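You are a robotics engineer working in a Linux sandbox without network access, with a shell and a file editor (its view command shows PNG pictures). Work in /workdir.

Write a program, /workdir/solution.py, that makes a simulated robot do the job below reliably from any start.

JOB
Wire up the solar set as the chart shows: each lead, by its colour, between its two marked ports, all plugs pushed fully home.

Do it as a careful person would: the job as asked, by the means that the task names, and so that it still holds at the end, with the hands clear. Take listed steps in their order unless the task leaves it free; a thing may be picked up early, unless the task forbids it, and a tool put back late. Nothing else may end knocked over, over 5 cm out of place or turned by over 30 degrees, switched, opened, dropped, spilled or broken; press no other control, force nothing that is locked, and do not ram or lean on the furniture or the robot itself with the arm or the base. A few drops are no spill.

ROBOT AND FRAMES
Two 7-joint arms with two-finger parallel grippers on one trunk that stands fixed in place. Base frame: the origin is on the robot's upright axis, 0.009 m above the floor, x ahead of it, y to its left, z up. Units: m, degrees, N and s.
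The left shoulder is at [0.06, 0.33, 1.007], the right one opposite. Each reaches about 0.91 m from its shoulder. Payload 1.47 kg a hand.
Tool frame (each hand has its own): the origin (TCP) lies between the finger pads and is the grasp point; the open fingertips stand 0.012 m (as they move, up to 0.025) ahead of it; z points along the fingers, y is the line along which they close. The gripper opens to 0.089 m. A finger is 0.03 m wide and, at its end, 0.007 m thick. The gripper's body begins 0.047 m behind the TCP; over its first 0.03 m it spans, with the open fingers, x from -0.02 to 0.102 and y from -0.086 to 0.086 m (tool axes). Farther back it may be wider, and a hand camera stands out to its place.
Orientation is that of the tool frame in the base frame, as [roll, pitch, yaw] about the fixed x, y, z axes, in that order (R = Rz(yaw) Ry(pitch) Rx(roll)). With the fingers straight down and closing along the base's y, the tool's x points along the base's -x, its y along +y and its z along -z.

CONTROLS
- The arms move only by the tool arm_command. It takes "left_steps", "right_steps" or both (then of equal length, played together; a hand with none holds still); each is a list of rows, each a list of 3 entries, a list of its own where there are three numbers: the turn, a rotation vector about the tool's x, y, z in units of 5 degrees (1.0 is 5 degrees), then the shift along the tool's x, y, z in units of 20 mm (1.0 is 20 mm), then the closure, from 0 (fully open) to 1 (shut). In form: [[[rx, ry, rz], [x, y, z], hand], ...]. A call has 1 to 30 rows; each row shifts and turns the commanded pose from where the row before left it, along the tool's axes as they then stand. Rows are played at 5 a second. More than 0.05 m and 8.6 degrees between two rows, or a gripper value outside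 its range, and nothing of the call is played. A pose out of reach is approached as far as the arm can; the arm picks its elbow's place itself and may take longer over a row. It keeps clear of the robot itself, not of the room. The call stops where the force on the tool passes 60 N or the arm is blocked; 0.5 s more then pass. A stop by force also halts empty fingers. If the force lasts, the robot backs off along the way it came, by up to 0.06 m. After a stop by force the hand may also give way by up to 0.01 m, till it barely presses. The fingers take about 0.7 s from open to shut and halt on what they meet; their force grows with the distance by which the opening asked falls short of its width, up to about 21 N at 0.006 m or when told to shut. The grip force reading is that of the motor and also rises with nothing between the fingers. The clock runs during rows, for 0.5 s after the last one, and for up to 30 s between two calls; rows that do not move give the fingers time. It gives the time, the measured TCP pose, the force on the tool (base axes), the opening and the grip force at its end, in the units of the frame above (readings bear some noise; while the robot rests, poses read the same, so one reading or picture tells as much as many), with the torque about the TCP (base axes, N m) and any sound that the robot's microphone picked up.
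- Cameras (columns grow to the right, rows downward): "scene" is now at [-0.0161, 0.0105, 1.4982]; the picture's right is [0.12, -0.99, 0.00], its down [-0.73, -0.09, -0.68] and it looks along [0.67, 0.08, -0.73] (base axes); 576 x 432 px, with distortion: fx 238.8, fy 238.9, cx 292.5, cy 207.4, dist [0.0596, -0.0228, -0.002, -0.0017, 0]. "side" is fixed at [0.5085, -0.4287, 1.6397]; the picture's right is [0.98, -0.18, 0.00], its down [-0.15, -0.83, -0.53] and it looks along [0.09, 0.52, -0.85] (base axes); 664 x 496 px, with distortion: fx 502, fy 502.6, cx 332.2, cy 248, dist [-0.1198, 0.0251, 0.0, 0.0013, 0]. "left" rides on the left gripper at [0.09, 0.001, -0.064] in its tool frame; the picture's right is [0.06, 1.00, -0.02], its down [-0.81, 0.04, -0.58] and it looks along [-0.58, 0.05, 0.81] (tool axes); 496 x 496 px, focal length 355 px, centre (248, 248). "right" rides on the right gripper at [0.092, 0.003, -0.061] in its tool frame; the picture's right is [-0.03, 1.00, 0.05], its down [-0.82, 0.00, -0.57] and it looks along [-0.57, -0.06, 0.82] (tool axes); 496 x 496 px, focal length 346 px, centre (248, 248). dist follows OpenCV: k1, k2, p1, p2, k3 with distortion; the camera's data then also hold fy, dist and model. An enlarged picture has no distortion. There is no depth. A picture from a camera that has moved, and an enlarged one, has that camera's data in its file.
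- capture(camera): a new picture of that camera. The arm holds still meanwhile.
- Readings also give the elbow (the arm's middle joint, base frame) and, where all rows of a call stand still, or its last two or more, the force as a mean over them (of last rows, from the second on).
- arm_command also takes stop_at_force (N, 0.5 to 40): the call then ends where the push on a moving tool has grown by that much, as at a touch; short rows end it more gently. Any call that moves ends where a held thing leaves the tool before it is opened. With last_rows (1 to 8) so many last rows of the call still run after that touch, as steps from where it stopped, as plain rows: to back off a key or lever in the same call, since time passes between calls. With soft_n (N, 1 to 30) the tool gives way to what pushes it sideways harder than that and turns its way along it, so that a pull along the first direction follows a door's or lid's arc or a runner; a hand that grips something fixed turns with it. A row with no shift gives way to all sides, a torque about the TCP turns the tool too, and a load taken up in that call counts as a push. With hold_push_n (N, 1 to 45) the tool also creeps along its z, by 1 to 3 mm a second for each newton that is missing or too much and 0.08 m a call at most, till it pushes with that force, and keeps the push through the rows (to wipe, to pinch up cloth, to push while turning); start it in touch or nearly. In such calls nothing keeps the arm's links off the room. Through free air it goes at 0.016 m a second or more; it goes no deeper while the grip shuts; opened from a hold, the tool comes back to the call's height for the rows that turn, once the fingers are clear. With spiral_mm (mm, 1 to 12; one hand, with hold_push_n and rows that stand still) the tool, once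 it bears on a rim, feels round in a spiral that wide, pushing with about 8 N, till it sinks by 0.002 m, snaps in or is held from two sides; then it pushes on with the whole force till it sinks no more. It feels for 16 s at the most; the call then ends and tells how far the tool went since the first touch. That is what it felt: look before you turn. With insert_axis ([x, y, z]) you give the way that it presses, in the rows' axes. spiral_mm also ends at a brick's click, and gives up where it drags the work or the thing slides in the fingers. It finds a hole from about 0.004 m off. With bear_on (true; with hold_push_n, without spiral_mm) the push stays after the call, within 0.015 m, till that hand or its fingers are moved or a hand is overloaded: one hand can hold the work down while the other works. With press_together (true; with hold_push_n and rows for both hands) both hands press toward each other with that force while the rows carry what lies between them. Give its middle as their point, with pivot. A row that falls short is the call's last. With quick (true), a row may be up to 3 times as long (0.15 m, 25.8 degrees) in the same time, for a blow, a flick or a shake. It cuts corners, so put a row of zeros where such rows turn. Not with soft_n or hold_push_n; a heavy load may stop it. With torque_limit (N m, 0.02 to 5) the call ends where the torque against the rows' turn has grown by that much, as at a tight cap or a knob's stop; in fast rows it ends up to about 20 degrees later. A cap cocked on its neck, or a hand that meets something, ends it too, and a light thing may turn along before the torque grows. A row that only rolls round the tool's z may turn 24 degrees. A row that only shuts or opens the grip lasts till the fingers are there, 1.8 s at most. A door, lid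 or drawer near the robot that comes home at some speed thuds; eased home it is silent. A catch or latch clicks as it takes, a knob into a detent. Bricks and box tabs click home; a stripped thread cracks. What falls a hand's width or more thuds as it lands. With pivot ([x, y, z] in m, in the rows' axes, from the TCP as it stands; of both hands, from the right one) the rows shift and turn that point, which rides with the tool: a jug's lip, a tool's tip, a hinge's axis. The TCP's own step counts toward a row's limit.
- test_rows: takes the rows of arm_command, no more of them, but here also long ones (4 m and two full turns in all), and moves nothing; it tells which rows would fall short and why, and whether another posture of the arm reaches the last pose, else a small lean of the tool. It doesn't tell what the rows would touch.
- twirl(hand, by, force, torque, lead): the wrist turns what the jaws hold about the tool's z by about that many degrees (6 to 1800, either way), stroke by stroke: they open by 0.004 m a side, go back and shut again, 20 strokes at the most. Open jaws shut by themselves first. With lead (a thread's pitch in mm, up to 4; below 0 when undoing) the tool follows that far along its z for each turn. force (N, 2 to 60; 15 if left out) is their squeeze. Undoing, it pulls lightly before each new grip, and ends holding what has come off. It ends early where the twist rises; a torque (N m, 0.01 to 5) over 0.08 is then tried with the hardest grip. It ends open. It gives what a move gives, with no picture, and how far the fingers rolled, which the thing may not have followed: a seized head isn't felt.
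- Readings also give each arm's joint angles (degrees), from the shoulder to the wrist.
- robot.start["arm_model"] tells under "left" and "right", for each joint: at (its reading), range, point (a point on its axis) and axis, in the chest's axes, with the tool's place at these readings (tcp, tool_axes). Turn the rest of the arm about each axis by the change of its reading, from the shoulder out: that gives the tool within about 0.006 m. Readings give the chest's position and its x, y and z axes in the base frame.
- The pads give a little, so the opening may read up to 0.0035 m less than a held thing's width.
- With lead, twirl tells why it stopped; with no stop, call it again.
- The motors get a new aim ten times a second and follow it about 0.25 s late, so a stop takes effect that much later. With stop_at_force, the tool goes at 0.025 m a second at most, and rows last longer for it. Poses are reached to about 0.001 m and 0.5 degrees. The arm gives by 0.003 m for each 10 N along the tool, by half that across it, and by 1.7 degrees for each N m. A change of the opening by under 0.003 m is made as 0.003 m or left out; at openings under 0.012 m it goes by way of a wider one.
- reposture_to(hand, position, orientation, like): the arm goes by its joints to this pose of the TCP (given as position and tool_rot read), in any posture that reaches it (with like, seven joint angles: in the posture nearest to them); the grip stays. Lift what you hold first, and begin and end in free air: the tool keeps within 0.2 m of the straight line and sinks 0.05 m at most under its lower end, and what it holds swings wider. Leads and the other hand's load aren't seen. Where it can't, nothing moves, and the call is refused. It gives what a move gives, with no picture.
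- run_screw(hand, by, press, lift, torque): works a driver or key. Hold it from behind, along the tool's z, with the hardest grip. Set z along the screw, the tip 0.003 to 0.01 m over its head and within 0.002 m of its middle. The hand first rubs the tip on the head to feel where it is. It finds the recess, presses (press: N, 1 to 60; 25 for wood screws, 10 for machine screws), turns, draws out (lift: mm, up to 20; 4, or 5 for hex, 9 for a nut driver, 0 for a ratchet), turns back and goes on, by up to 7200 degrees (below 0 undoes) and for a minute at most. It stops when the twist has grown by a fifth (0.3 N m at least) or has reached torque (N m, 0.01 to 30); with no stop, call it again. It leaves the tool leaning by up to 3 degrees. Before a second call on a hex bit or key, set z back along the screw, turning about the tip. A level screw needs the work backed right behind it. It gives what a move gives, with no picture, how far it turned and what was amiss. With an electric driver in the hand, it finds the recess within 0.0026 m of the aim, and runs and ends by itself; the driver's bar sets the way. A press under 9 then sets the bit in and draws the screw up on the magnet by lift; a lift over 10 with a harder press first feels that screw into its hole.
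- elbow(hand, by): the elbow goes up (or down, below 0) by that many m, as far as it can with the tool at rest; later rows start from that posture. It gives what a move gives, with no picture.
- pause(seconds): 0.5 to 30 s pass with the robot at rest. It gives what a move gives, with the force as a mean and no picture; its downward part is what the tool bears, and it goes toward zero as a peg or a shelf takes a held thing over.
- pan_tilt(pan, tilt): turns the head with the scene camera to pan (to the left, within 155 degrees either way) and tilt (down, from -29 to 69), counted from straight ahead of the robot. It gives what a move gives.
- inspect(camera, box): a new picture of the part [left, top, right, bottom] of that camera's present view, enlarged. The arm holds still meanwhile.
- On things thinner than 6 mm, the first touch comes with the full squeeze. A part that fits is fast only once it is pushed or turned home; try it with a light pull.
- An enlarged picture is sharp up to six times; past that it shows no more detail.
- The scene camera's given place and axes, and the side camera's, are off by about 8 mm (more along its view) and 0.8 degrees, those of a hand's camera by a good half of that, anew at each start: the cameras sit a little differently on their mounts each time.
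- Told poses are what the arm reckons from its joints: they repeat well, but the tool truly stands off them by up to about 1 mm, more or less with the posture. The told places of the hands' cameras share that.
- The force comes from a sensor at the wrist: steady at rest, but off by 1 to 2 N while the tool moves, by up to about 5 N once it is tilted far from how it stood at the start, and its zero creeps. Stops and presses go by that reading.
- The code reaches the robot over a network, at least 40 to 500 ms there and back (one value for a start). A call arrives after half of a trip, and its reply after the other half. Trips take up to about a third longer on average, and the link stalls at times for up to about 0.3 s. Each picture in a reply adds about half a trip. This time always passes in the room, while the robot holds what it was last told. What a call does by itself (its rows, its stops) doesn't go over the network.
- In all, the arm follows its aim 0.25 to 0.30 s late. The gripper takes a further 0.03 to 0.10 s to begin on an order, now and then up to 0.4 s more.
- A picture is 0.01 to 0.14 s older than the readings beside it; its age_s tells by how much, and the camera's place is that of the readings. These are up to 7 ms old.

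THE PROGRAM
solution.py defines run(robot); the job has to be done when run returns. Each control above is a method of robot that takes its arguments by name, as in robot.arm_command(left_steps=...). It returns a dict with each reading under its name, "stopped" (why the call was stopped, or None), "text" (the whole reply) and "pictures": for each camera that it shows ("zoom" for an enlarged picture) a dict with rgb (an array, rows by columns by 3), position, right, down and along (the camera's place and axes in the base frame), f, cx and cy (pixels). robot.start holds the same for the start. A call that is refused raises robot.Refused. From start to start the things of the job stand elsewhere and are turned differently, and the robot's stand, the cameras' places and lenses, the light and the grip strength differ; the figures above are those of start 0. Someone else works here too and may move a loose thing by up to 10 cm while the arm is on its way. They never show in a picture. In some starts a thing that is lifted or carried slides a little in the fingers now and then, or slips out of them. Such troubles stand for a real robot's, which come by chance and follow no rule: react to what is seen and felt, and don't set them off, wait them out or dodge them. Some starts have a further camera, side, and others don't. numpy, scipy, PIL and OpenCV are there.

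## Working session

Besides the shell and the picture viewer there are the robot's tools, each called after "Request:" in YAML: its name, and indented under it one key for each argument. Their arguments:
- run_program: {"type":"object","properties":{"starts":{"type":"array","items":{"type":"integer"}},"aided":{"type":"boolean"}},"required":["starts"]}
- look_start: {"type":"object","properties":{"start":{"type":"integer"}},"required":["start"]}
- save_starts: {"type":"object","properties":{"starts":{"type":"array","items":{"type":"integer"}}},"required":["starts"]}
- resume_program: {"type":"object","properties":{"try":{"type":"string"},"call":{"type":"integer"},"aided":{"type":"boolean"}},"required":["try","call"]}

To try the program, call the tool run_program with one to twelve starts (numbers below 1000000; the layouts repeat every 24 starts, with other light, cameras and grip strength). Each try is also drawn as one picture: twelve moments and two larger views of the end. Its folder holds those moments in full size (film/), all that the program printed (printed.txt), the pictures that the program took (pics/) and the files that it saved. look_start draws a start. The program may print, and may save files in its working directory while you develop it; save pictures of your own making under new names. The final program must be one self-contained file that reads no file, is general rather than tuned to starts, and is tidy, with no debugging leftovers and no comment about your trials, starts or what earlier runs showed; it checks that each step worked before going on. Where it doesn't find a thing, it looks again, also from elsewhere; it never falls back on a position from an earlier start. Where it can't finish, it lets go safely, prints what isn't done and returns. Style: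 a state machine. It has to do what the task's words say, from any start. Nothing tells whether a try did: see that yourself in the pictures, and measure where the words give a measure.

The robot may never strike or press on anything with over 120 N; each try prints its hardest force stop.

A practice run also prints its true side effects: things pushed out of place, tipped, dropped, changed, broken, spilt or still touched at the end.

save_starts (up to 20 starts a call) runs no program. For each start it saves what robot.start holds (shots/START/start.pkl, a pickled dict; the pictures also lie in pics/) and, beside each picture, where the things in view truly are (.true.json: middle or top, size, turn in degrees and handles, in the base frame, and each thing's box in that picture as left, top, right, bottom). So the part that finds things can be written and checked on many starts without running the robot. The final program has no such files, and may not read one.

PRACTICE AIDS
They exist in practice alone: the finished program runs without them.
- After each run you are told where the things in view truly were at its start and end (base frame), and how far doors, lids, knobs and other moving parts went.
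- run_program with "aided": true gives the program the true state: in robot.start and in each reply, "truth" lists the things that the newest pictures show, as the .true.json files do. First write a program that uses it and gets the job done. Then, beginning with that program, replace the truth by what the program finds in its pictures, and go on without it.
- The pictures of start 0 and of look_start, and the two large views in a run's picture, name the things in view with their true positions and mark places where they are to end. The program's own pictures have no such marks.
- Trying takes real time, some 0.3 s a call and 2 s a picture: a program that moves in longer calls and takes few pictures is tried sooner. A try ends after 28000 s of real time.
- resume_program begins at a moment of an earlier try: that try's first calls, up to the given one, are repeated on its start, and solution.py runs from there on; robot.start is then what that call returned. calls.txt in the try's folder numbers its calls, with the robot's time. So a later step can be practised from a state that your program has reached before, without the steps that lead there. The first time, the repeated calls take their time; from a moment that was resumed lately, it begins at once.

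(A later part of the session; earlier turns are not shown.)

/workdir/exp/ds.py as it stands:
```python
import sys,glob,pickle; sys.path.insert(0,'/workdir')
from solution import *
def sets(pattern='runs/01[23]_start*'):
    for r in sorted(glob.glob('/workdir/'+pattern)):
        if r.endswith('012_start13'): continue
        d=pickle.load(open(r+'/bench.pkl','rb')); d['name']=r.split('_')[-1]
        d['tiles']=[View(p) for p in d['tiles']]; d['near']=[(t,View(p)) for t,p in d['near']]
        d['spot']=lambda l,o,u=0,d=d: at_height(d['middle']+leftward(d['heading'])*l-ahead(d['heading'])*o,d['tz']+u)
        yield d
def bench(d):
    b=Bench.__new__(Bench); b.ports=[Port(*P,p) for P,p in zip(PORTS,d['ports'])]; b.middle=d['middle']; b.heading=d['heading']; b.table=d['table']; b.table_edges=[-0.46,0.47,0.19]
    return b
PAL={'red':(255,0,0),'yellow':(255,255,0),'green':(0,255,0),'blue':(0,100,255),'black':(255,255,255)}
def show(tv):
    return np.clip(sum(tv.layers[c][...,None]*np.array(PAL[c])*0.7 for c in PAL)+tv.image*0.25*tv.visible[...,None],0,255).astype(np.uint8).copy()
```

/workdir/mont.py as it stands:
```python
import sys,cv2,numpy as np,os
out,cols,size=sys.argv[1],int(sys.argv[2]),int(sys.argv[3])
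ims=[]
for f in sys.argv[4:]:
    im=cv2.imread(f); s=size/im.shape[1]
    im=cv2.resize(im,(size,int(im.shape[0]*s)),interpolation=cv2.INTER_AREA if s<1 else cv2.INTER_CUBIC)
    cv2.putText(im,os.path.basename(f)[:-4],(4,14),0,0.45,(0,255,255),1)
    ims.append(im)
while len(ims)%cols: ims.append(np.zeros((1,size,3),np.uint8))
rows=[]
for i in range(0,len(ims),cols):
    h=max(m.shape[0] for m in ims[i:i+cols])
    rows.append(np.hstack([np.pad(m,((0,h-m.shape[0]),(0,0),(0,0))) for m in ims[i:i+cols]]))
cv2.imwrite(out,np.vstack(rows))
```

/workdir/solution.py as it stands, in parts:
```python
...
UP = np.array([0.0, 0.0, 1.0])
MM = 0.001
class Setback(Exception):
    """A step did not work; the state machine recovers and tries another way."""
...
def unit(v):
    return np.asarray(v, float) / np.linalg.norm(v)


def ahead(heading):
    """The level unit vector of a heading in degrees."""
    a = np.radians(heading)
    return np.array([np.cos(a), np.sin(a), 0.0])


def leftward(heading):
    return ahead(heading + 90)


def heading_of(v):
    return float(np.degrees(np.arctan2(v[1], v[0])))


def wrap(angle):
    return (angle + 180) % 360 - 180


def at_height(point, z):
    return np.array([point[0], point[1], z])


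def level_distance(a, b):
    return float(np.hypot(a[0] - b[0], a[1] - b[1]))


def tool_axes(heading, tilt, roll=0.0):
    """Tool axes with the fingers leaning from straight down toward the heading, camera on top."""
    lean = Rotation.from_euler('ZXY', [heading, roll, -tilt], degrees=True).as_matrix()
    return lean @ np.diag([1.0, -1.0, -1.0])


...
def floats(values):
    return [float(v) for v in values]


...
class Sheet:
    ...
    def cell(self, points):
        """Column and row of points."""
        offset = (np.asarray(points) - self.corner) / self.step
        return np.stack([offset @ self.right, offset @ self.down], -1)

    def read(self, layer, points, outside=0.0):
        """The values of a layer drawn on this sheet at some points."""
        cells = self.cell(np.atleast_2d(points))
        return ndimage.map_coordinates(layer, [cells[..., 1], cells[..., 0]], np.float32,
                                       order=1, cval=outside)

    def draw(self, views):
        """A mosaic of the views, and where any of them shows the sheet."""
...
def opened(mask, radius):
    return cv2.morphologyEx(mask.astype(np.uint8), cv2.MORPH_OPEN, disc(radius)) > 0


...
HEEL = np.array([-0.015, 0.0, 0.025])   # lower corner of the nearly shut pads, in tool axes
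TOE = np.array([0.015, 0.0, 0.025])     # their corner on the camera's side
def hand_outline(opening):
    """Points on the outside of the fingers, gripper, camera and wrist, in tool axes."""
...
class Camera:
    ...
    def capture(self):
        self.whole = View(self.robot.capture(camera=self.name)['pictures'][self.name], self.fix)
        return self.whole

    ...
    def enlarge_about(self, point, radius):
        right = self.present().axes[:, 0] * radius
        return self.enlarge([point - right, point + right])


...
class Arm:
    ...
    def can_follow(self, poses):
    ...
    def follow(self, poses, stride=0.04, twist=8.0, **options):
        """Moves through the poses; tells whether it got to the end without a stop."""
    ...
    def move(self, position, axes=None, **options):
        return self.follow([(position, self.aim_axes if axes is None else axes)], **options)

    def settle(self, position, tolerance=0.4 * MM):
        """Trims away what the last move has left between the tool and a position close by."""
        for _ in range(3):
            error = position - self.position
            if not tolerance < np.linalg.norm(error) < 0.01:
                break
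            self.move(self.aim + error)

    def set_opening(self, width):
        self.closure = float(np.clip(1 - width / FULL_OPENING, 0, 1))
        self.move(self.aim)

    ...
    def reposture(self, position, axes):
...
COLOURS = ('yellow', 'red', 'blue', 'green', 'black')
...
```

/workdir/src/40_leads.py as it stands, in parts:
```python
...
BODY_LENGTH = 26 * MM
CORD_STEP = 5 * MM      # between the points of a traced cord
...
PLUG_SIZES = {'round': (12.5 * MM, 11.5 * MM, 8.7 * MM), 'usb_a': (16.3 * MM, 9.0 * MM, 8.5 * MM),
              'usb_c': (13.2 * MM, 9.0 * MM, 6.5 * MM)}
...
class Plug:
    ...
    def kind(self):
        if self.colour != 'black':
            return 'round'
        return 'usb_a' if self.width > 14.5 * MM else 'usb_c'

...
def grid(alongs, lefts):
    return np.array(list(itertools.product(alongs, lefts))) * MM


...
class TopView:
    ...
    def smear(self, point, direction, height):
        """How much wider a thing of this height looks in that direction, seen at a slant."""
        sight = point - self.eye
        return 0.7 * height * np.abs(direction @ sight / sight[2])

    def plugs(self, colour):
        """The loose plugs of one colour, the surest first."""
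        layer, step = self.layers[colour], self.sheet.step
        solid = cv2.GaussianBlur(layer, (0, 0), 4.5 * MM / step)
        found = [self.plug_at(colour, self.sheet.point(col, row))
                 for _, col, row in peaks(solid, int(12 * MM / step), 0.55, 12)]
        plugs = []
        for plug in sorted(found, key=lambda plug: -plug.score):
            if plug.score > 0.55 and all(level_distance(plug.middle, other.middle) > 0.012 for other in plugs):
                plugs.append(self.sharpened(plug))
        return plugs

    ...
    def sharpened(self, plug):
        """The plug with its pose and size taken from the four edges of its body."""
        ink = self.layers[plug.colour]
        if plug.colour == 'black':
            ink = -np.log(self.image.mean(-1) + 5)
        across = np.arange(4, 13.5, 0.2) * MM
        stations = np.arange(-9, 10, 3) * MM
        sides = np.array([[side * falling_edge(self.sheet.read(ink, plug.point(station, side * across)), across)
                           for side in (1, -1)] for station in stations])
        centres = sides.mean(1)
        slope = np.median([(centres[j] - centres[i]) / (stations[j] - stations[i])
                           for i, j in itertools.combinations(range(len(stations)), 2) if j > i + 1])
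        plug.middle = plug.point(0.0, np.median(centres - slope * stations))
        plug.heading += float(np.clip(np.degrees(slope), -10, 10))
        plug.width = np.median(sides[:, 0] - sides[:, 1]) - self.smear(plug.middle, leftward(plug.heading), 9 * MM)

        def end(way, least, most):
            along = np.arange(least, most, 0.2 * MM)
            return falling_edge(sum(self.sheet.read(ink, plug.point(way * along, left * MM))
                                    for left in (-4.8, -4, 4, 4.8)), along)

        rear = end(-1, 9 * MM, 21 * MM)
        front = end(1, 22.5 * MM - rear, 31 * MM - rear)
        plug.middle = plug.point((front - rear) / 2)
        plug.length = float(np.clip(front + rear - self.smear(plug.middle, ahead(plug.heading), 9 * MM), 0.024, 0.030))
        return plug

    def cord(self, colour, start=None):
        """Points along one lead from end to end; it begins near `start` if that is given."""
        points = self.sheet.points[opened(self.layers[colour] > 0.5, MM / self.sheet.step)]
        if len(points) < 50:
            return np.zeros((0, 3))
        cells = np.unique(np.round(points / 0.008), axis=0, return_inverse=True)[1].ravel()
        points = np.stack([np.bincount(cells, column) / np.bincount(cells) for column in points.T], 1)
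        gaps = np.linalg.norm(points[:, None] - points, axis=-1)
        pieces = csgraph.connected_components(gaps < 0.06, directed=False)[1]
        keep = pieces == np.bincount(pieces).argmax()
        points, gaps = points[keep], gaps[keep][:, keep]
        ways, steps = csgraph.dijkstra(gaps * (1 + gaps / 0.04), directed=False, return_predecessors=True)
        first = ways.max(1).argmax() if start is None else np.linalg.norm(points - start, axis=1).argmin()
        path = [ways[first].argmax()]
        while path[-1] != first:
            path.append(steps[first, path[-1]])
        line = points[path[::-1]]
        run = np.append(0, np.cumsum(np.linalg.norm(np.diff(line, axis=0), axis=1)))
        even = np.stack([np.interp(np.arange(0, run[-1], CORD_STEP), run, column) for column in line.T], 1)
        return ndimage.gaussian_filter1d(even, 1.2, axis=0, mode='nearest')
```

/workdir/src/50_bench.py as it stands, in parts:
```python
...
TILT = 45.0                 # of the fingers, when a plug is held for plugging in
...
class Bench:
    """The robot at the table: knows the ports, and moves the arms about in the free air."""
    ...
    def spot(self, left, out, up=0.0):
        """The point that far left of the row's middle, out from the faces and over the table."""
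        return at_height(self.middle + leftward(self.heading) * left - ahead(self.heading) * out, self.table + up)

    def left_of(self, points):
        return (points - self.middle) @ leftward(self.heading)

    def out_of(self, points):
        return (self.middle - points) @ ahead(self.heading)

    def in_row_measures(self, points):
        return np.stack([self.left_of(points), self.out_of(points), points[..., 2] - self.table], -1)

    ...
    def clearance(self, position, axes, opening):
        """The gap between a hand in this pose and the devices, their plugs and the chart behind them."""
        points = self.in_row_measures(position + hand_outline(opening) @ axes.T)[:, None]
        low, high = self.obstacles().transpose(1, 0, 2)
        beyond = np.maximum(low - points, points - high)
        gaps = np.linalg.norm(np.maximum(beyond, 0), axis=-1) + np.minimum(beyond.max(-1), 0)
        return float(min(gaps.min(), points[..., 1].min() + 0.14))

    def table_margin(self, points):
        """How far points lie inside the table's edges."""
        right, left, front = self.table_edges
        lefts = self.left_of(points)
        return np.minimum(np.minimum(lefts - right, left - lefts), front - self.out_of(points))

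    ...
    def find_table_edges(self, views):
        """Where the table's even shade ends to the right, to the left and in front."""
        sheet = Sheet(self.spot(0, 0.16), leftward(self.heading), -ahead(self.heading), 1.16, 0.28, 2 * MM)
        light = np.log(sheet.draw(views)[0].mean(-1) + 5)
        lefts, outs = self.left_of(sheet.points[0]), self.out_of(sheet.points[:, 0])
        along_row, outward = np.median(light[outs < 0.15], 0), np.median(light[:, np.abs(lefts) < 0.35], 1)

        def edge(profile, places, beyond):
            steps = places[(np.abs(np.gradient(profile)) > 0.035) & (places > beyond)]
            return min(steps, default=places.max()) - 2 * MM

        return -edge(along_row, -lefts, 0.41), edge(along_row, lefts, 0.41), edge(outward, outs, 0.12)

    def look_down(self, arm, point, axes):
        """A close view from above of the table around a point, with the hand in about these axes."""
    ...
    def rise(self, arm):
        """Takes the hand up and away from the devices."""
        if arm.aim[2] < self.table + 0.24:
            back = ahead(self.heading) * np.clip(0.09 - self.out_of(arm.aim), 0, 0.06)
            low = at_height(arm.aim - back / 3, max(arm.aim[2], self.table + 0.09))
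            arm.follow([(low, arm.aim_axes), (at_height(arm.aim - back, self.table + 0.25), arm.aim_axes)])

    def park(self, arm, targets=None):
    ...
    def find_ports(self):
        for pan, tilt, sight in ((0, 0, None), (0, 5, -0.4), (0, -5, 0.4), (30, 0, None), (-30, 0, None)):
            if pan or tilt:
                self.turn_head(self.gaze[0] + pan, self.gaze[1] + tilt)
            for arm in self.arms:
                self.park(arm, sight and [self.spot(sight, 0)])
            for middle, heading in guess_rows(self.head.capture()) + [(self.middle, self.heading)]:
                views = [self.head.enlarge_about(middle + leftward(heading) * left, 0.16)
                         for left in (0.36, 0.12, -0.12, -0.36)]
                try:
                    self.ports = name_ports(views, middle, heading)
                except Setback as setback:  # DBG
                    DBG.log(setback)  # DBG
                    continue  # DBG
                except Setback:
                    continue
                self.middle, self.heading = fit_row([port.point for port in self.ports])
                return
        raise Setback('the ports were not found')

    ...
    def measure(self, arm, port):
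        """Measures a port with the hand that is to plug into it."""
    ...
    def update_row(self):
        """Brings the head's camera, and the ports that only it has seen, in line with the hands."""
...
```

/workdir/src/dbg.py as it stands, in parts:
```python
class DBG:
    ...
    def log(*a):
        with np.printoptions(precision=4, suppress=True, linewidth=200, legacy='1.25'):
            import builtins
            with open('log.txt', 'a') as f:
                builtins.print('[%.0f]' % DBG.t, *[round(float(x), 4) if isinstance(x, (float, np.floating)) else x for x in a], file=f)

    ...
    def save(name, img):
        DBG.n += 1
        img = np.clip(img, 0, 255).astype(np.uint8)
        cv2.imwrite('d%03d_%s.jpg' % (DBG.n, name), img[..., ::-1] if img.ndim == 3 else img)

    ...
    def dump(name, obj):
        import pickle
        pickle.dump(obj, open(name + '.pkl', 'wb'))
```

View /workdir/v/a1.png

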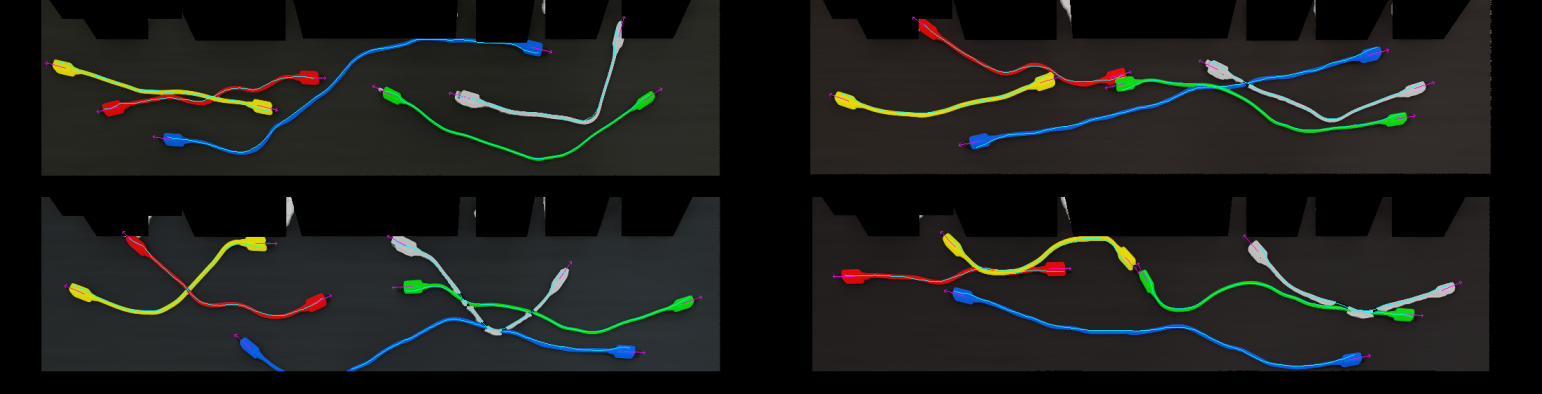

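```bash
cd /workdir && python3 - <<'EOF'
p='/workdir/src/40_leads.py'
s=open(p).read()
s=s.replace("rear = end(-1, 9 * MM, 21 * MM)","rear = end(-1, 9 * MM, (21 if plug.colour == 'black' else 17.5) * MM)")
s=s.replace("self.width > 14.5 * MM","self.width > 14.2 * MM")
s=s.replace("if plug.score > 0.55 and","if plug.score > 0.62 and")
s=s.replace('''        points = self.sheet.points[opened(self.layers[colour] > 0.5, MM / self.sheet.step)]
''','''        parts, count = ndimage.label(opened(self.layers[colour] > 0.5, MM / self.sheet.step))
        in_the_open = opened(self.visible, 0.02 / self.sheet.step)      # not just a shadow between two devices
        areas = ndimage.sum(in_the_open, parts, range(count + 1)) * self.sheet.step ** 2
        points = self.sheet.points[(parts > 0) & (areas[parts] > 50 * MM ** 2)]
''')
s=s.replace("connected_components(gaps < 0.06,","connected_components(gaps < 0.15,")
open(p,'w').write(s)
p='/workdir/src/50_bench.py'
s=open(p).read()
s=s.replace("light = np.log(sheet.draw(views)[0].mean(-1) + 5)","light = np.log(cv2.medianBlur(np.uint8(sheet.draw(views)[0].mean(-1)), 15) + 5.0)")
open(p,'w').write(s)
EOF
cat > src/60_grips.py <<'EOF'


# ---------------------------------------------------------------- planning grips

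SHOULDER_LEAD = 23 * MM     # of a held plug's body ahead of the heel, so that the toe stays off the face
HEEL_GAP = 0.7 * MM         # between the heel and the table while the fingers shut


@dataclass(eq=False)
class Grip:
    arm: Arm
    position: np.ndarray    # of the TCP with the fingers on the table
    axes: np.ndarray
    opening: float
    cost: float


def lowest_point(axes, opening):
    """The height of the fingers' lowest corner against the TCP."""
    return float((hand_outline(opening) @ axes.T)[:, 2].min())


def crowding(view, point, heading, own_width, opening, span):
    """The share of the ground under the fingers, beside the thing between them, that leads cover."""
    across = np.arange(own_width / 2 + 2.5 * MM, opening / 2 + 9 * MM, MM) / MM
    spots = point + grid(np.arange(*span), np.append(across, -across)) @ [ahead(heading), leftward(heading)]
    return float(np.mean(view.sheet.read(view.leads, spots) > 0.7))


def socket_pose(bench, port, out=0.0, up=0.0):
    """About where the hand stands with a plug's body that far out from its port and over it."""
    axes = tool_axes(bench.heading, TILT)
    return port.point - ahead(bench.heading) * (SHOULDER_LEAD + out) + UP * (up - 5 * MM) - axes @ HEEL, axes


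def plug_pose(bench, plug, skew=0.0):
    """The hand's pose to take a plug from behind; the pads turn a plug that lies askew to them."""
    axes = tool_axes(plug.heading + skew, TILT)
    heel = plug.point(plug.length / 2 - SHOULDER_LEAD) + leftward(plug.heading) * -4 * MM * np.radians(skew)
    return at_height(heel, bench.table) - axes @ HEEL, axes


def plug_grip(bench, view, arm, plug, port):
    """The best grip with which this arm can take a plug straight to its port, or None."""
    if bench.table_margin(plug.middle) < 0.006:
        return None
    width = PLUG_SIZES[port.kind][0]
    seen_width = width + view.smear(plug.middle, leftward(plug.heading), 12 * MM)
    grips = []
    for skew, play in itertools.product((0, 10, -10, 20, -20), (11 * MM, 6.5 * MM)):
        position, axes = plug_pose(bench, plug, skew)
        opening = width + play + 0.25 * MM * abs(skew)
        comfort = min(arm.kinematics.comfort(position, axes), arm.kinematics.comfort(*socket_pose(bench, port)))
        crowd = crowding(view, plug.middle, plug.heading, seen_width, opening, (-20, 5))
        if comfort > 5 * MM and crowd < 0.06 and bench.clearance(position, axes, opening) > 3 * MM:
            cost = abs(skew) / 20 + (play < 10 * MM) * 0.5 + crowd * 30 + max(0.08 - comfort, 0) * 25
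            grips.append(Grip(arm, position, axes, opening, cost))
    return min(grips, key=lambda grip: grip.cost, default=None)


def cord_grip(bench, view, arms, point, heading, thickness):
    """The best grip on a lead where it passes a point in this heading, or None."""
    opening = thickness + 13 * MM
    crowd = crowding(view, point, heading, thickness + view.smear(point, leftward(heading), thickness) + 3 * MM,
                     opening, (-16, 17))
    grips = []
    for turn, tilt, roll in itertools.product((0, 180), (20, 0, 40), (0, 15, -15, 30, -30)):
        axes = tool_axes(heading + turn, tilt, roll)
        pinch = axes @ (HEEL + (TOE - HEEL) * (0.5 if tilt == 0 else 0.12))
        position = at_height(point - pinch, bench.table - lowest_point(axes, opening))
        if bench.clearance(position, axes, opening) > 3 * MM:
            for arm in arms:
                comfort = arm.kinematics.comfort(position, axes)
                awkward = abs(wrap(heading + turn - heading_of(point - arm.kinematics.shoulder)))
                cost = (crowd * 30 + (roll / 20) ** 2 + abs(tilt - 20) / 60 + max(0.08 - comfort, 0) * 25
                        + max(awkward - 90, 0) / 60)
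                if comfort > 0.01:
                    grips.append(Grip(arm, position, axes, opening, cost))
    return min(grips, key=lambda grip: grip.cost, default=None)


def trailed(line, shift):
    """Where the points of a limp cord end up when its last point is drawn along a shift."""
    line = line.copy()
    lengths = np.linalg.norm(np.diff(line, axis=0), axis=1)
    for _ in range(8):
        line[-1] += shift / 8
        for i in range(len(line) - 2, -1, -1):
            line[i] = line[i + 1] + unit(line[i] - line[i + 1]) * lengths[i]
    return line


def resting_cost(bench, view, plug, port):
    """How badly a place suits a plug that is to be taken from there to its port."""
    pose = plug_pose(bench, plug)
    comfort = max(min(arm.kinematics.comfort(*pose), arm.kinematics.comfort(*socket_pose(bench, port)) * 10)
                  for arm in bench.arms)
    around = plug.middle + grid(range(-28, 25, 4), range(-24, 25, 3)) @ [ahead(plug.heading), leftward(plug.heading)]
    crowd = np.mean(view.sheet.read(view.leads, around) - view.sheet.read(view.layers[plug.colour], around))
    return (max(0.015 - bench.clearance(*pose, 0.025), 0) * 150 + max(0.04 - comfort, 0) * 100
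            + max(0.045 - bench.table_margin(plug.middle), 0) * 150 + crowd * 25)


def best_drag(bench, view, port, tail, tether, chance):
    """Shift and turn for the hand that holds the last point of a lead's tail, to bring its plug into the open.

    `tether` is the place where the rest of the lead is fast and the length of cord up to it, or None."""
    hold = tail[-1]
    links = tail[np.unique(np.linspace(0, len(tail) - 1, max(len(tail) // 6, 2)).astype(int))]
    to_port = wrap(bench.heading - heading_of(links[0] - links[1]))
    best = (np.inf, np.zeros(3), 0.0)
    for left, out in itertools.product(np.arange(-0.12, 0.121, 0.03), np.arange(0.06, 0.171, 0.02)):
        goal = at_height(bench.spot(bench.left_of(hold) + left, out), hold[2])
        shift = goal - hold
        if bench.table_margin(goal) < 0.015 or np.linalg.norm(shift) < 0.02:
            continue
        if tether and level_distance(goal, tether[0]) > max(0.85 * tether[1], level_distance(hold, tether[0])):
            continue
        limp = trailed(links, shift)
        for turn in (0.0, float(np.clip(to_port, -35, 35))):
            stiff = goal + Rotation.from_euler('z', turn, degrees=True).apply(links - hold)
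            cost = np.linalg.norm(shift) * 8 + abs(turn) / 200 + chance()
            for line in (stiff, limp if len(tail) > 8 else stiff):
                plug = Plug(port.colour, line[0] + unit(line[1] - line[0]) * BODY_LENGTH / 2,
                            heading_of(line[0] - line[1]), 1.0, PLUG_SIZES[port.kind][0])
                cost += resting_cost(bench, view, plug, port) / 2 + level_distance(plug.middle, port.point)
            best = min(best, (cost, shift, turn), key=lambda option: option[0])
    return best[1:]
EOF
cat > src/70_machine.py <<'EOF'


# ---------------------------------------------------------------- the state machine

MOST_ATTEMPTS = 14          # for one port, pulling its lead into the open included
PUSHES = (30.0, 38.0, 45.0)  # N, for a plug that is not home after the push before


@dataclass(eq=False)
class Errand:
    """The plug that is being dealt with."""
    port: Port
    grip: Grip
    plug: Plug = None
    tail: np.ndarray = None      # for a drag: the lead from its loose end to where it is to be held
    shoulder: np.ndarray = None  # of a held plug: the middle of its body's front, in tool axes

    @property
    def arm(self):
        return self.grip.arm


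class Wiring:
    """Each state is a method that does one step, checks it and returns the next state."""

    def __init__(self, robot):
        self.bench = Bench(robot)
        self.errand = None
        self.view = None
        self.loose = {}
        self.failures = []       # (port, arm, place of the plug) of each errand that went wrong
        self.dice = np.random.default_rng(0)

    def run(self):
        state = self.find_ports
        while state:
            DBG.log('>>', state.__name__, self.errand and (str(self.errand.port), self.errand.arm.name) if state.__name__ in ('take_plug', 'drag_lead') else '')  # DBG
            try:
                state = state()
            except (Setback, self.bench.robot.Refused) as setback:
                DBG.log('SETBACK', setback)  # DBG
                print('Setback:', setback)
                state = self.recover if self.errand else self.finish if state != self.finish else None

    # ------------------------------------------------------------ looking and choosing

    def find_ports(self):
        self.bench.find_ports()
        return self.read_chart

    def read_chart(self):
        self.bench.read_chart()
        return self.measure_row

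    def measure_row(self):
        """Measures the outermost ports from close by, which also lines up the head's camera."""
        bench = self.bench
        by_place = sorted(bench.ports, key=lambda port: bench.left_of(port.point))
        for end in (by_place[:4], by_place[:-5:-1]):
            for port in end:
                try:
                    bench.measure(max(bench.arms, key=lambda arm: arm.kinematics.comfort(*socket_pose(bench, port))), port)
                    break
                except Setback as setback:
                    DBG.log('SETBACK', setback)  # DBG
                    print('Setback:', setback)
        if not any(port.as_seen_by for port in bench.ports):
            raise Setback('no port could be measured')
        return self.survey

    def survey(self):
        self.errand = None
        self.view = self.bench.survey()
        self.loose = {colour: self.view.plugs(colour)[:len(self.open_ports(colour))] for colour in COLOURS}
        DBG.survey(self)  # DBG
        return self.choose

    def open_ports(self, colour):
        return [port for port in self.bench.ports if port.colour == colour and not port.filled]

    def partner(self, port):
        return next(other for other in self.bench.ports if other.colour == port.colour and other is not port)

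    def lead_ends(self, colour):
        """For each open port of a lead: the port, its plug if that is seen, and the lead from that end on."""
        ports, plugs = self.open_ports(colour), self.loose[colour]
        if not ports:
            return []
        start = plugs[0].point(BODY_LENGTH / 2) if plugs else None
        if len(ports) == 1 and not plugs:
            return [(ports[0], None, self.view.cord(colour, self.partner(ports[0]).point)[::-1])]
        cord = self.view.cord(colour, start)
        if len(ports) == 1 or len(cord) == 0:
            return [(ports[0], plug, cord) for plug in plugs]
        ends = list(itertools.zip_longest(plugs, (cord, cord[::-1])))
        if len(plugs) == 2:
            ends[1] = (plugs[1], self.view.cord(colour, plugs[1].point(BODY_LENGTH / 2)))
        ports.sort(key=lambda port: self.bench.left_of(port.point))
        ends.sort(key=lambda end: self.bench.left_of(end[1][0]))
        return [(port, *end) for port, end in zip(ports, ends)]

    def choose(self):
        """Picks the plug that is easiest to plug in now; failing that, a lead to pull into the open."""
        bench = self.bench
        ends = [end for colour in COLOURS for end in self.lead_ends(colour) if end[0].attempts < MOST_ATTEMPTS]
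        errands = []
        for (port, plug, cord), arm in itertools.product(ends, bench.arms):
            grip = plug and self.failures_at(port, arm, plug.middle) < 2 and plug_grip(bench, self.view, arm, plug, port)
            if grip:
                grip.cost += self.order_cost(port, plug, cord) + 2 * self.failures_at(port, arm, plug.middle)
                errands.append(Errand(port, grip, plug))
        stuck = [end for end in ends if all(errand.port is not end[0] for errand in errands)]
        drags = [errand for end in stuck for errand in self.drag_errands(*end)]
        if not errands + drags:
            return self.finish
        self.errand = min(errands + drags, key=lambda errand: errand.grip.cost + 0.5 * errand.port.attempts)
        DBG.log('choose', [(e.port.colour, e.port.label, e.arm.name[0], round(float(e.grip.cost), 1)) for e in errands], 'stuck', [(e[0].colour, e[0].label, bool(e[1])) for e in stuck])  # DBG
        self.errand.port.attempts += 1
        return self.measure_port if self.errand.tail is None else self.drag_lead

    def failures_at(self, port, arm, place):
        return sum(p is port and a is arm and level_distance(at, place) < 0.02 for p, a, at in self.failures)

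    def order_cost(self, port, plug, cord):
        """Higher for a move that shoves slack across the table or lays its lead over other loose plugs."""
        outward, partner = -ahead(self.bench.heading), self.partner(port)
        far_end = partner.point if partner.filled or len(cord) == 0 else cord[-1]
        bow = 0.17 if partner.filled else 0.11
        corners = [port.point, port.point + outward * bow, far_end + outward * bow * partner.filled, far_end]
        t = np.linspace(0, 1, 40)[:, None]
        curve = sum(corner * weight * t ** i * (1 - t) ** (3 - i) for i, (corner, weight) in enumerate(zip(corners, (1, 3, 3, 1))))
        gaps = [np.linalg.norm((curve - other.middle)[:, :2], axis=1).min()
                for colour in COLOURS if colour != port.colour for other in self.loose[colour]]
        slack = level_distance(plug.middle, far_end) - level_distance(port.point + outward * 0.07, far_end) - 0.05
        return sum(1.5 * np.clip(2 - gap / 0.025, 0, 1) for gap in gaps) + (0 if partner.filled else 20 * max(slack, 0))

    def drag_errands(self, port, plug, cord):
        """Ways to take hold of a lead near a plug that cannot be taken where it lies."""
        holds = [(cord[:i + 1], heading_of(cord[i - 2] - cord[i + 2]), 5 * MM)
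                 for i in range(9 if plug else 4, min(len(cord) - 12, 40), 3)]
        if plug:
            holds.append((plug.point(np.array([BODY_LENGTH / 2, -4 * MM])), plug.heading, PLUG_SIZES[port.kind][0]))
        for tail, heading, thickness in holds:
            grip = self.bench.table_margin(tail[-1]) > 0.01 and cord_grip(
                self.bench, self.view, self.bench.arms, tail[-1], heading, thickness)
            if grip:
                grip.cost += 2 + len(tail) / 12 + 2 * self.failures_at(port, grip.arm, tail[-1])
                yield Errand(port, grip, plug if len(tail) == 2 else None, tail)

    # ------------------------------------------------------------ handling a lead

    def lower_onto(self, grip):
        """Brings the open fingers down until they feel the table; gives the table's height there."""
        arm, lowest = grip.arm, lowest_point(grip.axes, grip.opening)
        arm.set_opening(grip.opening)
        arm.follow([(at_height(grip.position, arm.aim[2]), grip.axes), (grip.position + UP * 0.022, grip.axes)], 0.025)
        arm.settle(grip.position + UP * 0.022, 0.7 * MM)
        if arm.move(arm.aim - UP * 0.016, stop_at_force=5):
            arm.move(arm.aim - UP * 0.012, stride=MM, stop_at_force=3)
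        touch = arm.position[2] + lowest
        DBG.log('touch', (touch - self.bench.table) * 1000, touch, arm.force, bool(arm.stopped))  # DBG
        if not arm.stopped or touch - self.bench.table > (3 if len(self.bench.touches) > 1 else 4.5) * MM:
            raise Setback('the fingers did not come down on the table')
        arm.move(at_height(arm.aim, arm.position[2] + HEEL_GAP))
        return touch

    def drag_lead(self):
        """Takes hold of a lead near its plug and draws that into the open."""
        bench, errand, arm, port = self.bench, self.errand, self.errand.arm, self.errand.port
        hold = errand.tail[-1]
        view = bench.look_down(arm, hold, tool_axes(heading_of(errand.grip.axes[:, 0]), 32))
        if errand.plug:
            plug = self.plug_near(view, errand.plug)
            point, heading, thickness = plug.point(-4 * MM), plug.heading, plug.width
        else:
            cord = view.cord(port.colour)
            if len(cord) < 6:
                raise Setback(f'the {port.colour} lead is no longer where it was seen')
            i = 2 + np.linalg.norm(cord[2:-2] - hold, axis=1).argmin()
            point, heading, thickness = cord[i], heading_of(cord[i - 2] - cord[i + 2]), 5 * MM
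        grip = cord_grip(bench, view, [arm], point, heading, thickness)
        if not grip or level_distance(point, hold) > 0.025:
            raise Setback(f'there is no room to take hold of the {port.colour} lead')
        partner = self.partner(port)
        tether = partner.filled and (partner.point, (len(self.view.cord(port.colour)) - len(errand.tail)) * CORD_STEP)
        shift, turn = best_drag(bench, self.view, port, errand.tail, tether,
                                lambda: self.dice.random() * 0.15 * (port.attempts - 1))
        axes = tool_axes(heading_of(np.cross(UP, grip.axes[:, 1])) + turn, np.degrees(np.arcsin(grip.axes[2, 0])))
        goal = at_height(point + shift - axes @ grip.axes.T @ (point - grip.position),
                         bench.table - lowest_point(axes, grip.opening) + 2.5 * MM)
        while bench.clearance(goal, axes, grip.opening) < 5 * MM:
            goal -= ahead(bench.heading) * 5 * MM
        way = [(grip.position + UP * 0.02, grip.axes), (goal + UP * 0.02, axes), (goal, axes)]
        DBG.log('drag', len(errand.tail), bench.in_row_measures(point), bench.in_row_measures(point + shift), turn, grip.axes[2])  # DBG
        self.prepare_for(arm, [(grip.position, grip.axes)] + way)
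        self.lower_onto(grip)
        closing = lowest_point(grip.axes, grip.opening) - lowest_point(grip.axes, thickness + 4 * MM)
        if closing < -MM:
            arm.set_opening(max(thickness + 4 * MM, 12.5 * MM))
            arm.move(arm.aim + UP * closing)
        arm.set_opening(0)
        DBG.log('drag width', arm.width)  # DBG
        if arm.width < 0.8 * MM:
            raise Setback(f'the fingers missed the {port.colour} lead')
        if not arm.follow(way, stop_at_force=7):
            raise Setback(f'the {port.colour} lead did not come along')
        self.let_go(arm, grip.opening)
        return self.survey

    def prepare_for(self, arm, way):
        """Makes sure that the arm is in a posture from which it can follow a way."""
        if not arm.can_follow(way):
            self.bench.rise(arm)
            if not (arm.reposture(at_height(way[0][0], self.bench.table + 0.29), way[0][1]) and arm.can_follow(way)):
                raise Setback(f'the {arm.name} arm cannot follow the way')

    def plug_near(self, view, plug):
        near = [found for found in view.plugs(plug.colour) if level_distance(found.middle, plug.middle) < 0.03]
        DBG.near(self, view, near)  # DBG
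        if not near:
            raise Setback(f'the {plug.colour} plug is no longer where it was seen')
        return near[0]

    def let_go(self, arm, opening):
        arm.set_opening(opening)
        arm.follow([(arm.aim + (UP - arm.aim_axes[:, 2]) * 0.015, arm.aim_axes),
                    (arm.aim + UP * 0.06 - arm.aim_axes[:, 2] * 0.02, arm.aim_axes)], 0.015)

    # ------------------------------------------------------------ plugging in

    def measure_port(self):
        self.bench.measure(self.errand.arm, self.errand.port)
        return self.take_plug

    def carrying_way(self, grip, port):
        """From a grip up, out from the devices and over the other plugs to a stand before the port."""
        stand = socket_pose(self.bench, port, 0.04, 0.016)
        lifted = at_height(grip.position, stand[0][2])
        lifted -= ahead(self.bench.heading) * max(0.085 - self.bench.out_of(lifted), 0)
        return [(grip.position + UP * 0.015, grip.axes), (lifted, grip.axes), stand]

    def take_plug(self):
        bench, errand, arm = self.bench, self.errand, self.errand.arm
        view = bench.look_down(arm, errand.plug.middle, errand.grip.axes)
        plug = errand.plug = self.plug_near(view, errand.plug)
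        if plug.kind != errand.port.kind and not self.partner(errand.port).filled:
            errand.port = self.partner(errand.port)
            errand.port.attempts += 1
            return self.measure_port if errand.port.attempts < MOST_ATTEMPTS else self.survey
        grip = plug_grip(bench, view, arm, plug, errand.port)
        if not grip:
            self.failures.append((errand.port, arm, plug.middle))
            raise Setback(f'there is no room beside the {plug.colour} plug')
        errand.grip = grip
        self.prepare_for(arm, [(grip.position, grip.axes)] + self.carrying_way(grip, errand.port)
                         + [socket_pose(bench, errand.port, -4 * MM)])
        table = self.lower_onto(grip)
        arm.set_opening(0)
        width, height, _ = PLUG_SIZES[errand.port.kind]
        DBG.log('width', arm.width, plug.width, plug.length, plug.score, arm.force, grip.cost)  # DBG
        if abs(arm.width / width - 1) > 0.15:
            raise Setback(f'the fingers did not shut on the {plug.colour} plug alone')
        bench.touches.append(table)
        bench.update_row()
        heel = arm.position + arm.axes @ HEEL
        shoulder = at_height(heel + ahead(heading_of(arm.axes[:, 2])) * SHOULDER_LEAD, table + height / 2)
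        errand.shoulder = arm.axes.T @ (shoulder - arm.position)
        DBG.inhand(self, 'shut')  # DBG
        return self.carry_plug

    def carry_plug(self):
        errand, arm = self.errand, self.errand.arm
        if not arm.follow(self.carrying_way(errand.grip, errand.port), stop_at_force=8):
            raise Setback(f'the {errand.port.colour} plug did not come along: {arm.stopped}')
        DBG.inhand(self, 'carried')  # DBG
        return self.push_plug

    def push_plug(self):
        bench, errand, arm, port = self.bench, self.errand, self.errand.arm, self.errand.port
        inward, axes = ahead(bench.heading), tool_axes(bench.heading, TILT)
        home = port.as_seen_by[arm] - axes @ errand.shoulder
        before = home - inward * (PLUG_SIZES[port.kind][2] + 3 * MM)
        arm.follow([(before - inward * 4 * MM + UP * 0.016, axes), (before, axes)], 0.008)
        arm.settle(before)
        arm.heard.clear()
        arm.move(arm.aim + inward * 0.016, stride=MM, stop_at_force=4)
        DBG.log('poke', bench.in_row_measures(arm.position) * 1000 - bench.in_row_measures(home) * 1000, arm.force)  # DBG
        arm.move(arm.aim, hold_push_n=PUSHES[0], spiral_mm=6, insert_axis=floats(axes.T @ inward))
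        DBG.log('pushed', bench.in_row_measures(arm.position) * 1000 - bench.in_row_measures(home) * 1000, arm.force, arm.heard)  # DBG
        DBG.inhand(self, 'pushed')  # DBG
        arm.aim, arm.aim_axes = arm.position, arm.axes
        if not any('snap' in sound for sound in arm.heard):
            raise Setback(f'the {port.colour} plug did not go into {port}')
        port.filled = True
        self.let_go(arm, arm.width + 0.01)
        DBG.inhand(self, 'left')  # DBG
        return self.survey

    def recover(self):
        """Lays down whatever the hand holds and takes it away."""
        errand, arm, bench = self.errand, self.errand.arm, self.bench
        self.errand = None
        self.failures.append((errand.port, arm, errand.plug.middle if errand.tail is None else errand.tail[-1]))
        if arm.closure == 1:
            if arm.width > MM and arm.aim[2] > errand.grip.position[2] + 0.005:
                back = arm.aim - ahead(bench.heading) * max(0.09 - bench.out_of(arm.aim), 0)
                low = bench.table - lowest_point(arm.aim_axes, arm.width + 0.012) + 2 * MM
                arm.move(back, stop_at_force=15)
                arm.move(at_height(arm.aim, low), stop_at_force=5)
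            self.let_go(arm, arm.width + 0.012)
        return self.survey

    def finish(self):
        for port in self.bench.ports:
            if not port.filled:
                print(f'Not done: the {port.colour} lead is not home in {port}.')
        for arm in self.bench.arms:
            self.bench.park(arm)
        DBG.end(self)  # DBG


def run(robot):
    Wiring(robot).run()
EOF
cat >> src/dbg.py <<'EOF'

    @staticmethod
    def truth(w):
        if 'truth' not in w.bench.robot.start: return []
        t = w.bench.robot.capture(camera=w.errand.arm.name if w.errand else 'scene')['truth']
        return t if isinstance(t, list) else t['things']

    @staticmethod
    def mark(tv, plugs):
        im = np.clip(tv.image / np.median(tv.image, (0, 1)) * 150, 0, 255).astype(np.uint8).copy()
        im[cv2.morphologyEx((tv.leads > 0.7).astype(np.uint8), cv2.MORPH_GRADIENT, np.ones((2, 2))) > 0] = 255
        for p in plugs:
            cv2.arrowedLine(im, np.int32(tv.sheet.cell(p.point(-p.length / 2))), np.int32(tv.sheet.cell(p.point(p.length / 2))), (255, 0, 255), 1)
        return im

    @staticmethod
    def survey(w):
        DBG.save('survey', DBG.mark(w.view, sum(w.loose.values(), [])))
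        DBG.log('pic', DBG.n)

    @staticmethod
    def near(w, view, plugs):
        DBG.save('near', DBG.mark(view, plugs))

    @staticmethod
    def inhand(w, tag):
        e = w.errand; arm = e.arm
        sh = arm.position + arm.axes @ e.shoulder
        if tag == 'left': sh = e.port.as_seen_by[arm]
        T = [t for t in DBG.truth(w) if t['name'] == e.port.colour + ' plug']
        if T:
            t = min(T, key=lambda t: np.linalg.norm(t['centre'] - sh))
            h = heading_of(arm.axes[:, 2]); d = np.array(t['centre']) - sh
            DBG.log('TRUE', tag, np.array([d @ ahead(h), d @ leftward(h), d[2]]).round(4) * 1000, 'yaw %.0f' % wrap(t['yaw'] + 90 - h), 'tilt', t['tilt'], t['size'] if tag == 'shut' else '')
            v = arm.camera.enlarge_about(sh - ahead(h) * 0.008, 0.028)
            DBG.save('hand_' + tag, v.rgb)
            DBG.dump('d%03d_%s' % (DBG.n, tag), dict(pic=dict(rgb=v.rgb, position=v.origin, right=v.axes[:, 0], down=v.axes[:, 1], along=v.axes[:, 2], f=v.focal[0], cx=v.centre[0] + .5, cy=v.centre[1] + .5), sh=sh, h=h, t=t, kind=e.port.kind, colour=e.port.colour, pos=arm.position, axes=arm.axes, port=e.port.as_seen_by[arm], width=arm.width))

    @staticmethod
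    def end(w):
        import time
        DBG.log('END', [p.attempts for p in w.bench.ports], [int(p.filled) for p in w.bench.ports], time.process_time())
        DBG.dump('ports', dict(heading=w.bench.heading, ports=[(str(p), p.colour, p.point, p.filled) for p in w.bench.ports]))
EOF
sed -i '/^    truth = None$/d' src/dbg.py
cat > build.sh <<'EOF'
cd /workdir; cat src/10*.py src/dbg.py src/[2-7]*.py > solution.py; python3 -c "import solution" 2>&1 | tail -5
EOF
sh build.sh; python3 exp/tv.py 2>&1 | tail -25 | cut -c1-300 | grep -v '^\[(' 
```

```text
[-0.478  0.492  0.2  ] [-0.478  0.492  0.2  ] [-0.478  0.494  0.2  ] [-0.478  0.492  0.2  ] near miss start13 black plug
[-0.462  0.492  0.2  ] [-0.478  0.492  0.198] [-0.476  0.49   0.198] [-0.478  0.492  0.198] [-0.478  0.492  0.2  ] [-0.476  0.492  0.198] [-0.476  0.492  0.2  ] 0.7121911060000006 0.6049042159999996
110
[[-5.77 -2.52 -6.57  0.7 ]
 [-3.03 -1.68 -2.79  0.89]
 [-0.24  0.06 -0.14  1.  ]
 [ 1.95  2.12  1.86  1.  ]
 [ 3.29  3.27 15.    1.  ]]
102
[[-2.45 -2.02 -2.65  0.68 -1.89  0.56]
 [-1.42 -1.14 -0.87  0.95 -1.4   0.57]
 [-0.1  -0.04 -0.08  1.   -0.12  0.6 ]
 [ 1.27  1.19  0.52  1.    1.02  0.62]
 [ 2.36  1.47  2.44  1.    1.22  0.63]]
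```

Request:
run_program:
  starts: [6]
  aided: true

```text
start 6: the program ran to its end; ended at 1029 s after 754 calls; force stops 0; side effects: none; picture: runs/014_start6/film.png
truly, at the start (base frame, m): yellow lead middle [0.66, 0.318, 0.745]; yellow plug middle [0.651, 0.463, 0.748], turned 2.0 degrees; yellow plug middle [0.665, 0.173, 0.748], turned 177.0 degrees; red lead middle [0.641, 0.177, 0.745]; red plug middle [0.626, 0.322, 0.748], turned 7.0 degrees; red plug middle [0.652, 0.032, 0.748], turned -177.0 degrees; blue lead middle [0.53, 0.027, 0.743]; blue plug middle [0.571, 0.308, 0.748], turned -10.0 degrees; blue plug middle [0.557, -0.242, 0.748], turned -140.0 degrees; green lead middle [0.607, -0.14, 0.745]; green plug middle [0.619, 0.06, 0.748], turned -8.0 degrees; green plug middle [0.579, -0.338, 0.748], turned 162.0 degrees; black lead middle [0.636, -0.244, 0.745]; black plug middle [0.642, -0.102, 0.746], turned -13.0 degrees; black plug middle [0.69, -0.378, 0.747], turned -156.0 degrees
truly, at the end (base frame, m): yellow lead middle [0.62, 0.337, 0.772]; yellow plug middle [0.691, 0.407, 0.78], turned -88.0 degrees; yellow plug middle [0.695, 0.266, 0.781], turned -88.0 degrees; red lead middle [0.621, 0.167, 0.771]; red plug middle [0.697, 0.208, 0.781], turned -88.0 degrees; red plug middle [0.701, 0.113, 0.78], turned -89.0 degrees; blue lead middle [0.612, -0.143, 0.754]; blue plug middle [0.702, 0.063, 0.78], turned -88.0 degrees; blue plug middle [0.714, -0.347, 0.78], turned -89.0 degrees; green lead middle [0.624, -0.12, 0.761]; green plug middle [0.704, 0.012, 0.78], turned -88.0 degrees; green plug middle [0.711, -0.237, 0.781], turned -88.0 degrees; black lead middle [0.625, -0.091, 0.772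]; black plug middle [0.705, -0.038, 0.78], turned -89.0 degrees; black plug middle [0.702, -0.138, 0.784], turned -88.0 degrees
Setback: there is no room beside the yellow plug
Setback: there is no room beside the red plug
Setback: the fingers did not come down on the table
Setback: the yellow lead did not come along
Setback: the red plug is no longer where it was seen
```

```bash
cd /workdir && grep -v -e "port (" -e chart -e adjust -e ">> [scmpr]" -e "pic " -e choose runs/014_start6/log.txt | sed -E 's/\[[-0-9., ]{40,}\]//' | cut -c1-260 | head -34
```

```text
[0] >> find_ports 
[144] >> take_plug ('HOUSE BATTERY USB', 'right')
[165] touch 0.8369 0.7421 [1.9 0.2 0.8] True
[167] width 0.0164 0.0161 0.0265 0.9788 [ 1.9 -0.2  0.7] 1.16
[167] TRUE shut [-12.    0.4  -0.6] yaw 0 tilt 89 [0.016, 0.009, 0.045]
[175] TRUE carried [-13.3   1.4  -0.1] yaw 1 tilt 90 
[184] poke [0.2967 8.7295 0.6216] [ 1.7  2.8 -0.3]
[190]     right [ 0.6913 -0.0382  0.8069] [-1.8  1.3  1.4] 0.0164  ['the right tool went since the first touch: [0.0086, 0.0011, 0.0014]', 'heard: snap', 'stopped in row 1 (right hand): it sank and bears again, or is held from two sides; the commanded pose is 
[190] pushed [ 0.6518 -2.6864  2.0216] [-1.8  1.3  1.4] ['heard: snap']
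[190] TRUE pushed [-13.4   0.1   2.4] yaw 2 tilt 89 
[196] TRUE left [-13.7  -0.    1.2] yaw 2 tilt 89 
[218] >> take_plug ('WEATHER RADIO POWER', 'right')
[232] touch 0.3 0.7424 [-1.8  1.6 -0.4] True
[234] width 0.0137 0.0133 0.0288 1.0 [-1.4  1.6 -0.9] 0.0
[234] TRUE shut [-15.8  -0.3   0.1] yaw 0 tilt 90 [0.014, 0.01, 0.046]
[244] TRUE carried [-15.4  -0.2   0.1] yaw -1 tilt 90 
[254] poke [ 0.4769  5.6654 -0.084 ] [ 1.8  3.5 -0.5]
[258]     right [ 0.691  -0.137   0.8099] [-2.4  1.3  1.5] 0.0137  ['the right tool went since the first touch: [0.0078, 0.0013, 0.002]', 'heard: snap', 'stopped in row 1 (right hand): it sank and bears again, or is held from two sides; the commanded pose is n
[258] pushed [ 1.617  -3.2716  1.816 ] [-2.4  1.3  1.5] ['heard: snap']
[258] TRUE pushed [-16.   -1.1   2.3] yaw 2 tilt 89 
[264] TRUE left [-15.8  -0.2   0.7] yaw 2 tilt 89 
[284] >> take_plug ('HOUSE BATTERY LAMP', 'right')
[302] touch -0.05 0.7422 [1.6 0.1 1.7] True
[304] width 0.0128 0.0123 0.0263 1.0 [ 1.8 -0.1  0.9] 0.0
[304] TRUE shut [-12.    0.1   0. ] yaw 0 tilt 90 [0.013, 0.012, 0.045]
[312] TRUE carried [-12.2   1.   -0.3] yaw 0 tilt 90 
[320] poke [ 0.1406  8.4428 -0.0065] [ 1.5  3.3 -0.3]
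[324]     right [0.6899 0.0132 0.8057] [-0.6  3.   0.4] 0.0124  ['the right tool went since the first touch: [0.0113, 0.002, 0.0019]', 'heard: snap', 'stopped in row 1 (right hand): it sank and bears again, or is held from two sides; the commanded pose is now 
[324] pushed [ 1.8064 -3.1104  2.1935] [-0.6  3.   0.4] ['heard: snap']
[324] TRUE pushed [-12.8  -1.1   2.5] yaw 3 tilt 89 
[330] TRUE left [-12.9  -0.5   1.2] yaw 4 tilt 89 
[337] >> take_plug ('CABIN FAN POWER', 'right')
[355] touch -0.1 0.7421 [-0.6  2.7 -1.2] True
[357] width 0.0128 0.0125 0.0267 1.0 [-0.5  2.7 -0.1] 0.0
```

```bash
cd /workdir && python3 mont.py v/a1.png 2 750 runs/014_start6/*survey.jpg; grep -e "TRUE" -e pushed -e "poke" -e "] width" runs/014_start6/log.txt | grep -v -e "TRUE carried" -e "TRUE pushed" | cut -c1-110 | tail -40
```

```text
[304] width 0.0128 0.0123 0.0263 1.0 [ 1.8 -0.1  0.9] 0.0
[304] TRUE shut [-12.    0.1   0. ] yaw 0 tilt 90 [0.013, 0.012, 0.045]
[320] poke [ 0.1406  8.4428 -0.0065] [ 1.5  3.3 -0.3]
[324] pushed [ 1.8064 -3.1104  2.1935] [-0.6  3.   0.4] ['heard: snap']
[330] TRUE left [-12.9  -0.5   1.2] yaw 4 tilt 89 
[357] width 0.0128 0.0125 0.0267 1.0 [-0.5  2.7 -0.1] 0.0
[357] TRUE shut [-13.4  -0.1   0.1] yaw -1 tilt 90 [0.013, 0.012, 0.045]
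[379] poke [0.7523 6.5941 0.548 ] [ 0.8  4.1 -0.1]
[382] pushed [ 0.2857 -2.5963  1.548 ] [-2.4  3.5  2.5] ['heard: snap']
[388] TRUE left [-13.2   0.7   1.3] yaw -0 tilt 90 
[428] width 0.0124 0.0121 0.0263 0.9641 [-2.1  1.2 -1.2] 0.0
[428] TRUE shut [-12.9   0.    0. ] yaw -0 tilt 90 [0.013, 0.012, 0.045]
[447] poke [ 0.7098  8.8632 -0.3124] [ 1.4  3.3 -0.1]
[451] pushed [ 1.4782 -2.7635  2.4876] [-3.   2.5  2.6] ['heard: snap']
[458] TRUE left [-13.2   1.    1.8] yaw 1 tilt 90 
[485] width 0.0124 0.0128 0.0271 1.0 [-2.1  0.3 -0.4] 0.0
[485] TRUE shut [-12.9   0.3  -0.8] yaw 0 tilt 90 [0.013, 0.012, 0.045]
[504] poke [-0.786   7.8775  0.2232] [-0.8 -0.7 -0.9]
[508] pushed [-1.6798 -2.4011  1.3232] [-2.4 -1.   0. ] ['heard: snap']
[513] TRUE left [-14.6   0.3  -0.2] yaw -3 tilt 89 
[679] width 0.0128 0.0133 0.0273 1.0 [-1.7 -0.2 -0.2] 0.0
[679] TRUE shut [-15.    0.4  -0.8] yaw -0 tilt 90 [0.013, 0.012, 0.045]
[696] poke [-0.282   6.7761 -0.1549] [-0.3 -0.5 -0.7]
[702] pushed [-0.8533 -2.7115  2.0451] [-2.8 -0.6  1.4] ['heard: snap']
[708] TRUE left [-13.9  -2.    0.2] yaw 1 tilt 88 
[816] width 0.0128 0.0127 0.027 1.0 [ 0.6 -0.6 -0.3] 0.0
[816] TRUE shut [-12.1  -1.2  -0.7] yaw -0 tilt 90 [0.013, 0.012, 0.045]
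[833] poke [ 0.3797  8.2587 -0.6726] [-1.  -0.6 -0.8]
[838] pushed [-0.7339 -2.714   1.1274] [-2.1  0.4  0.6] ['heard: snap']
[843] TRUE left [-13.9   0.4  -0.3] yaw -3 tilt 89 
[934] width 0.0128 0.013 0.0272 1.0 [ 0.7 -0.5 -0.4] 0.0
[934] TRUE shut [-12.8  -1.5   0.2] yaw 1 tilt 90 [0.013, 0.012, 0.045]
[952] poke [ 0.071   6.9469 -0.7684] [-0.7 -0.7 -0.8]
[955] pushed [-0.2996 -2.5464  0.3316] [-4.  -0.4  1.7] ['heard: snap']
[961] TRUE left [-13.7  -0.5  -0.7] yaw -0 tilt 90 
[988] width 0.0128 0.0128 0.0273 1.0 [-2.2  0.5 -0.6] 0.0
[988] TRUE shut [-12.5   0.7  -0.7] yaw 0 tilt 90 [0.013, 0.012, 0.045]
[1009] poke [-0.0075  7.9223 -0.5663] [-0.9 -0.8 -0.9]
[1015] pushed [-0.6065 -2.5649  1.3337] [-2.4  0.5  0.6] ['heard: snap']
[1020] TRUE left [-13.7  -0.9  -0.2] yaw -0 tilt 89 
```

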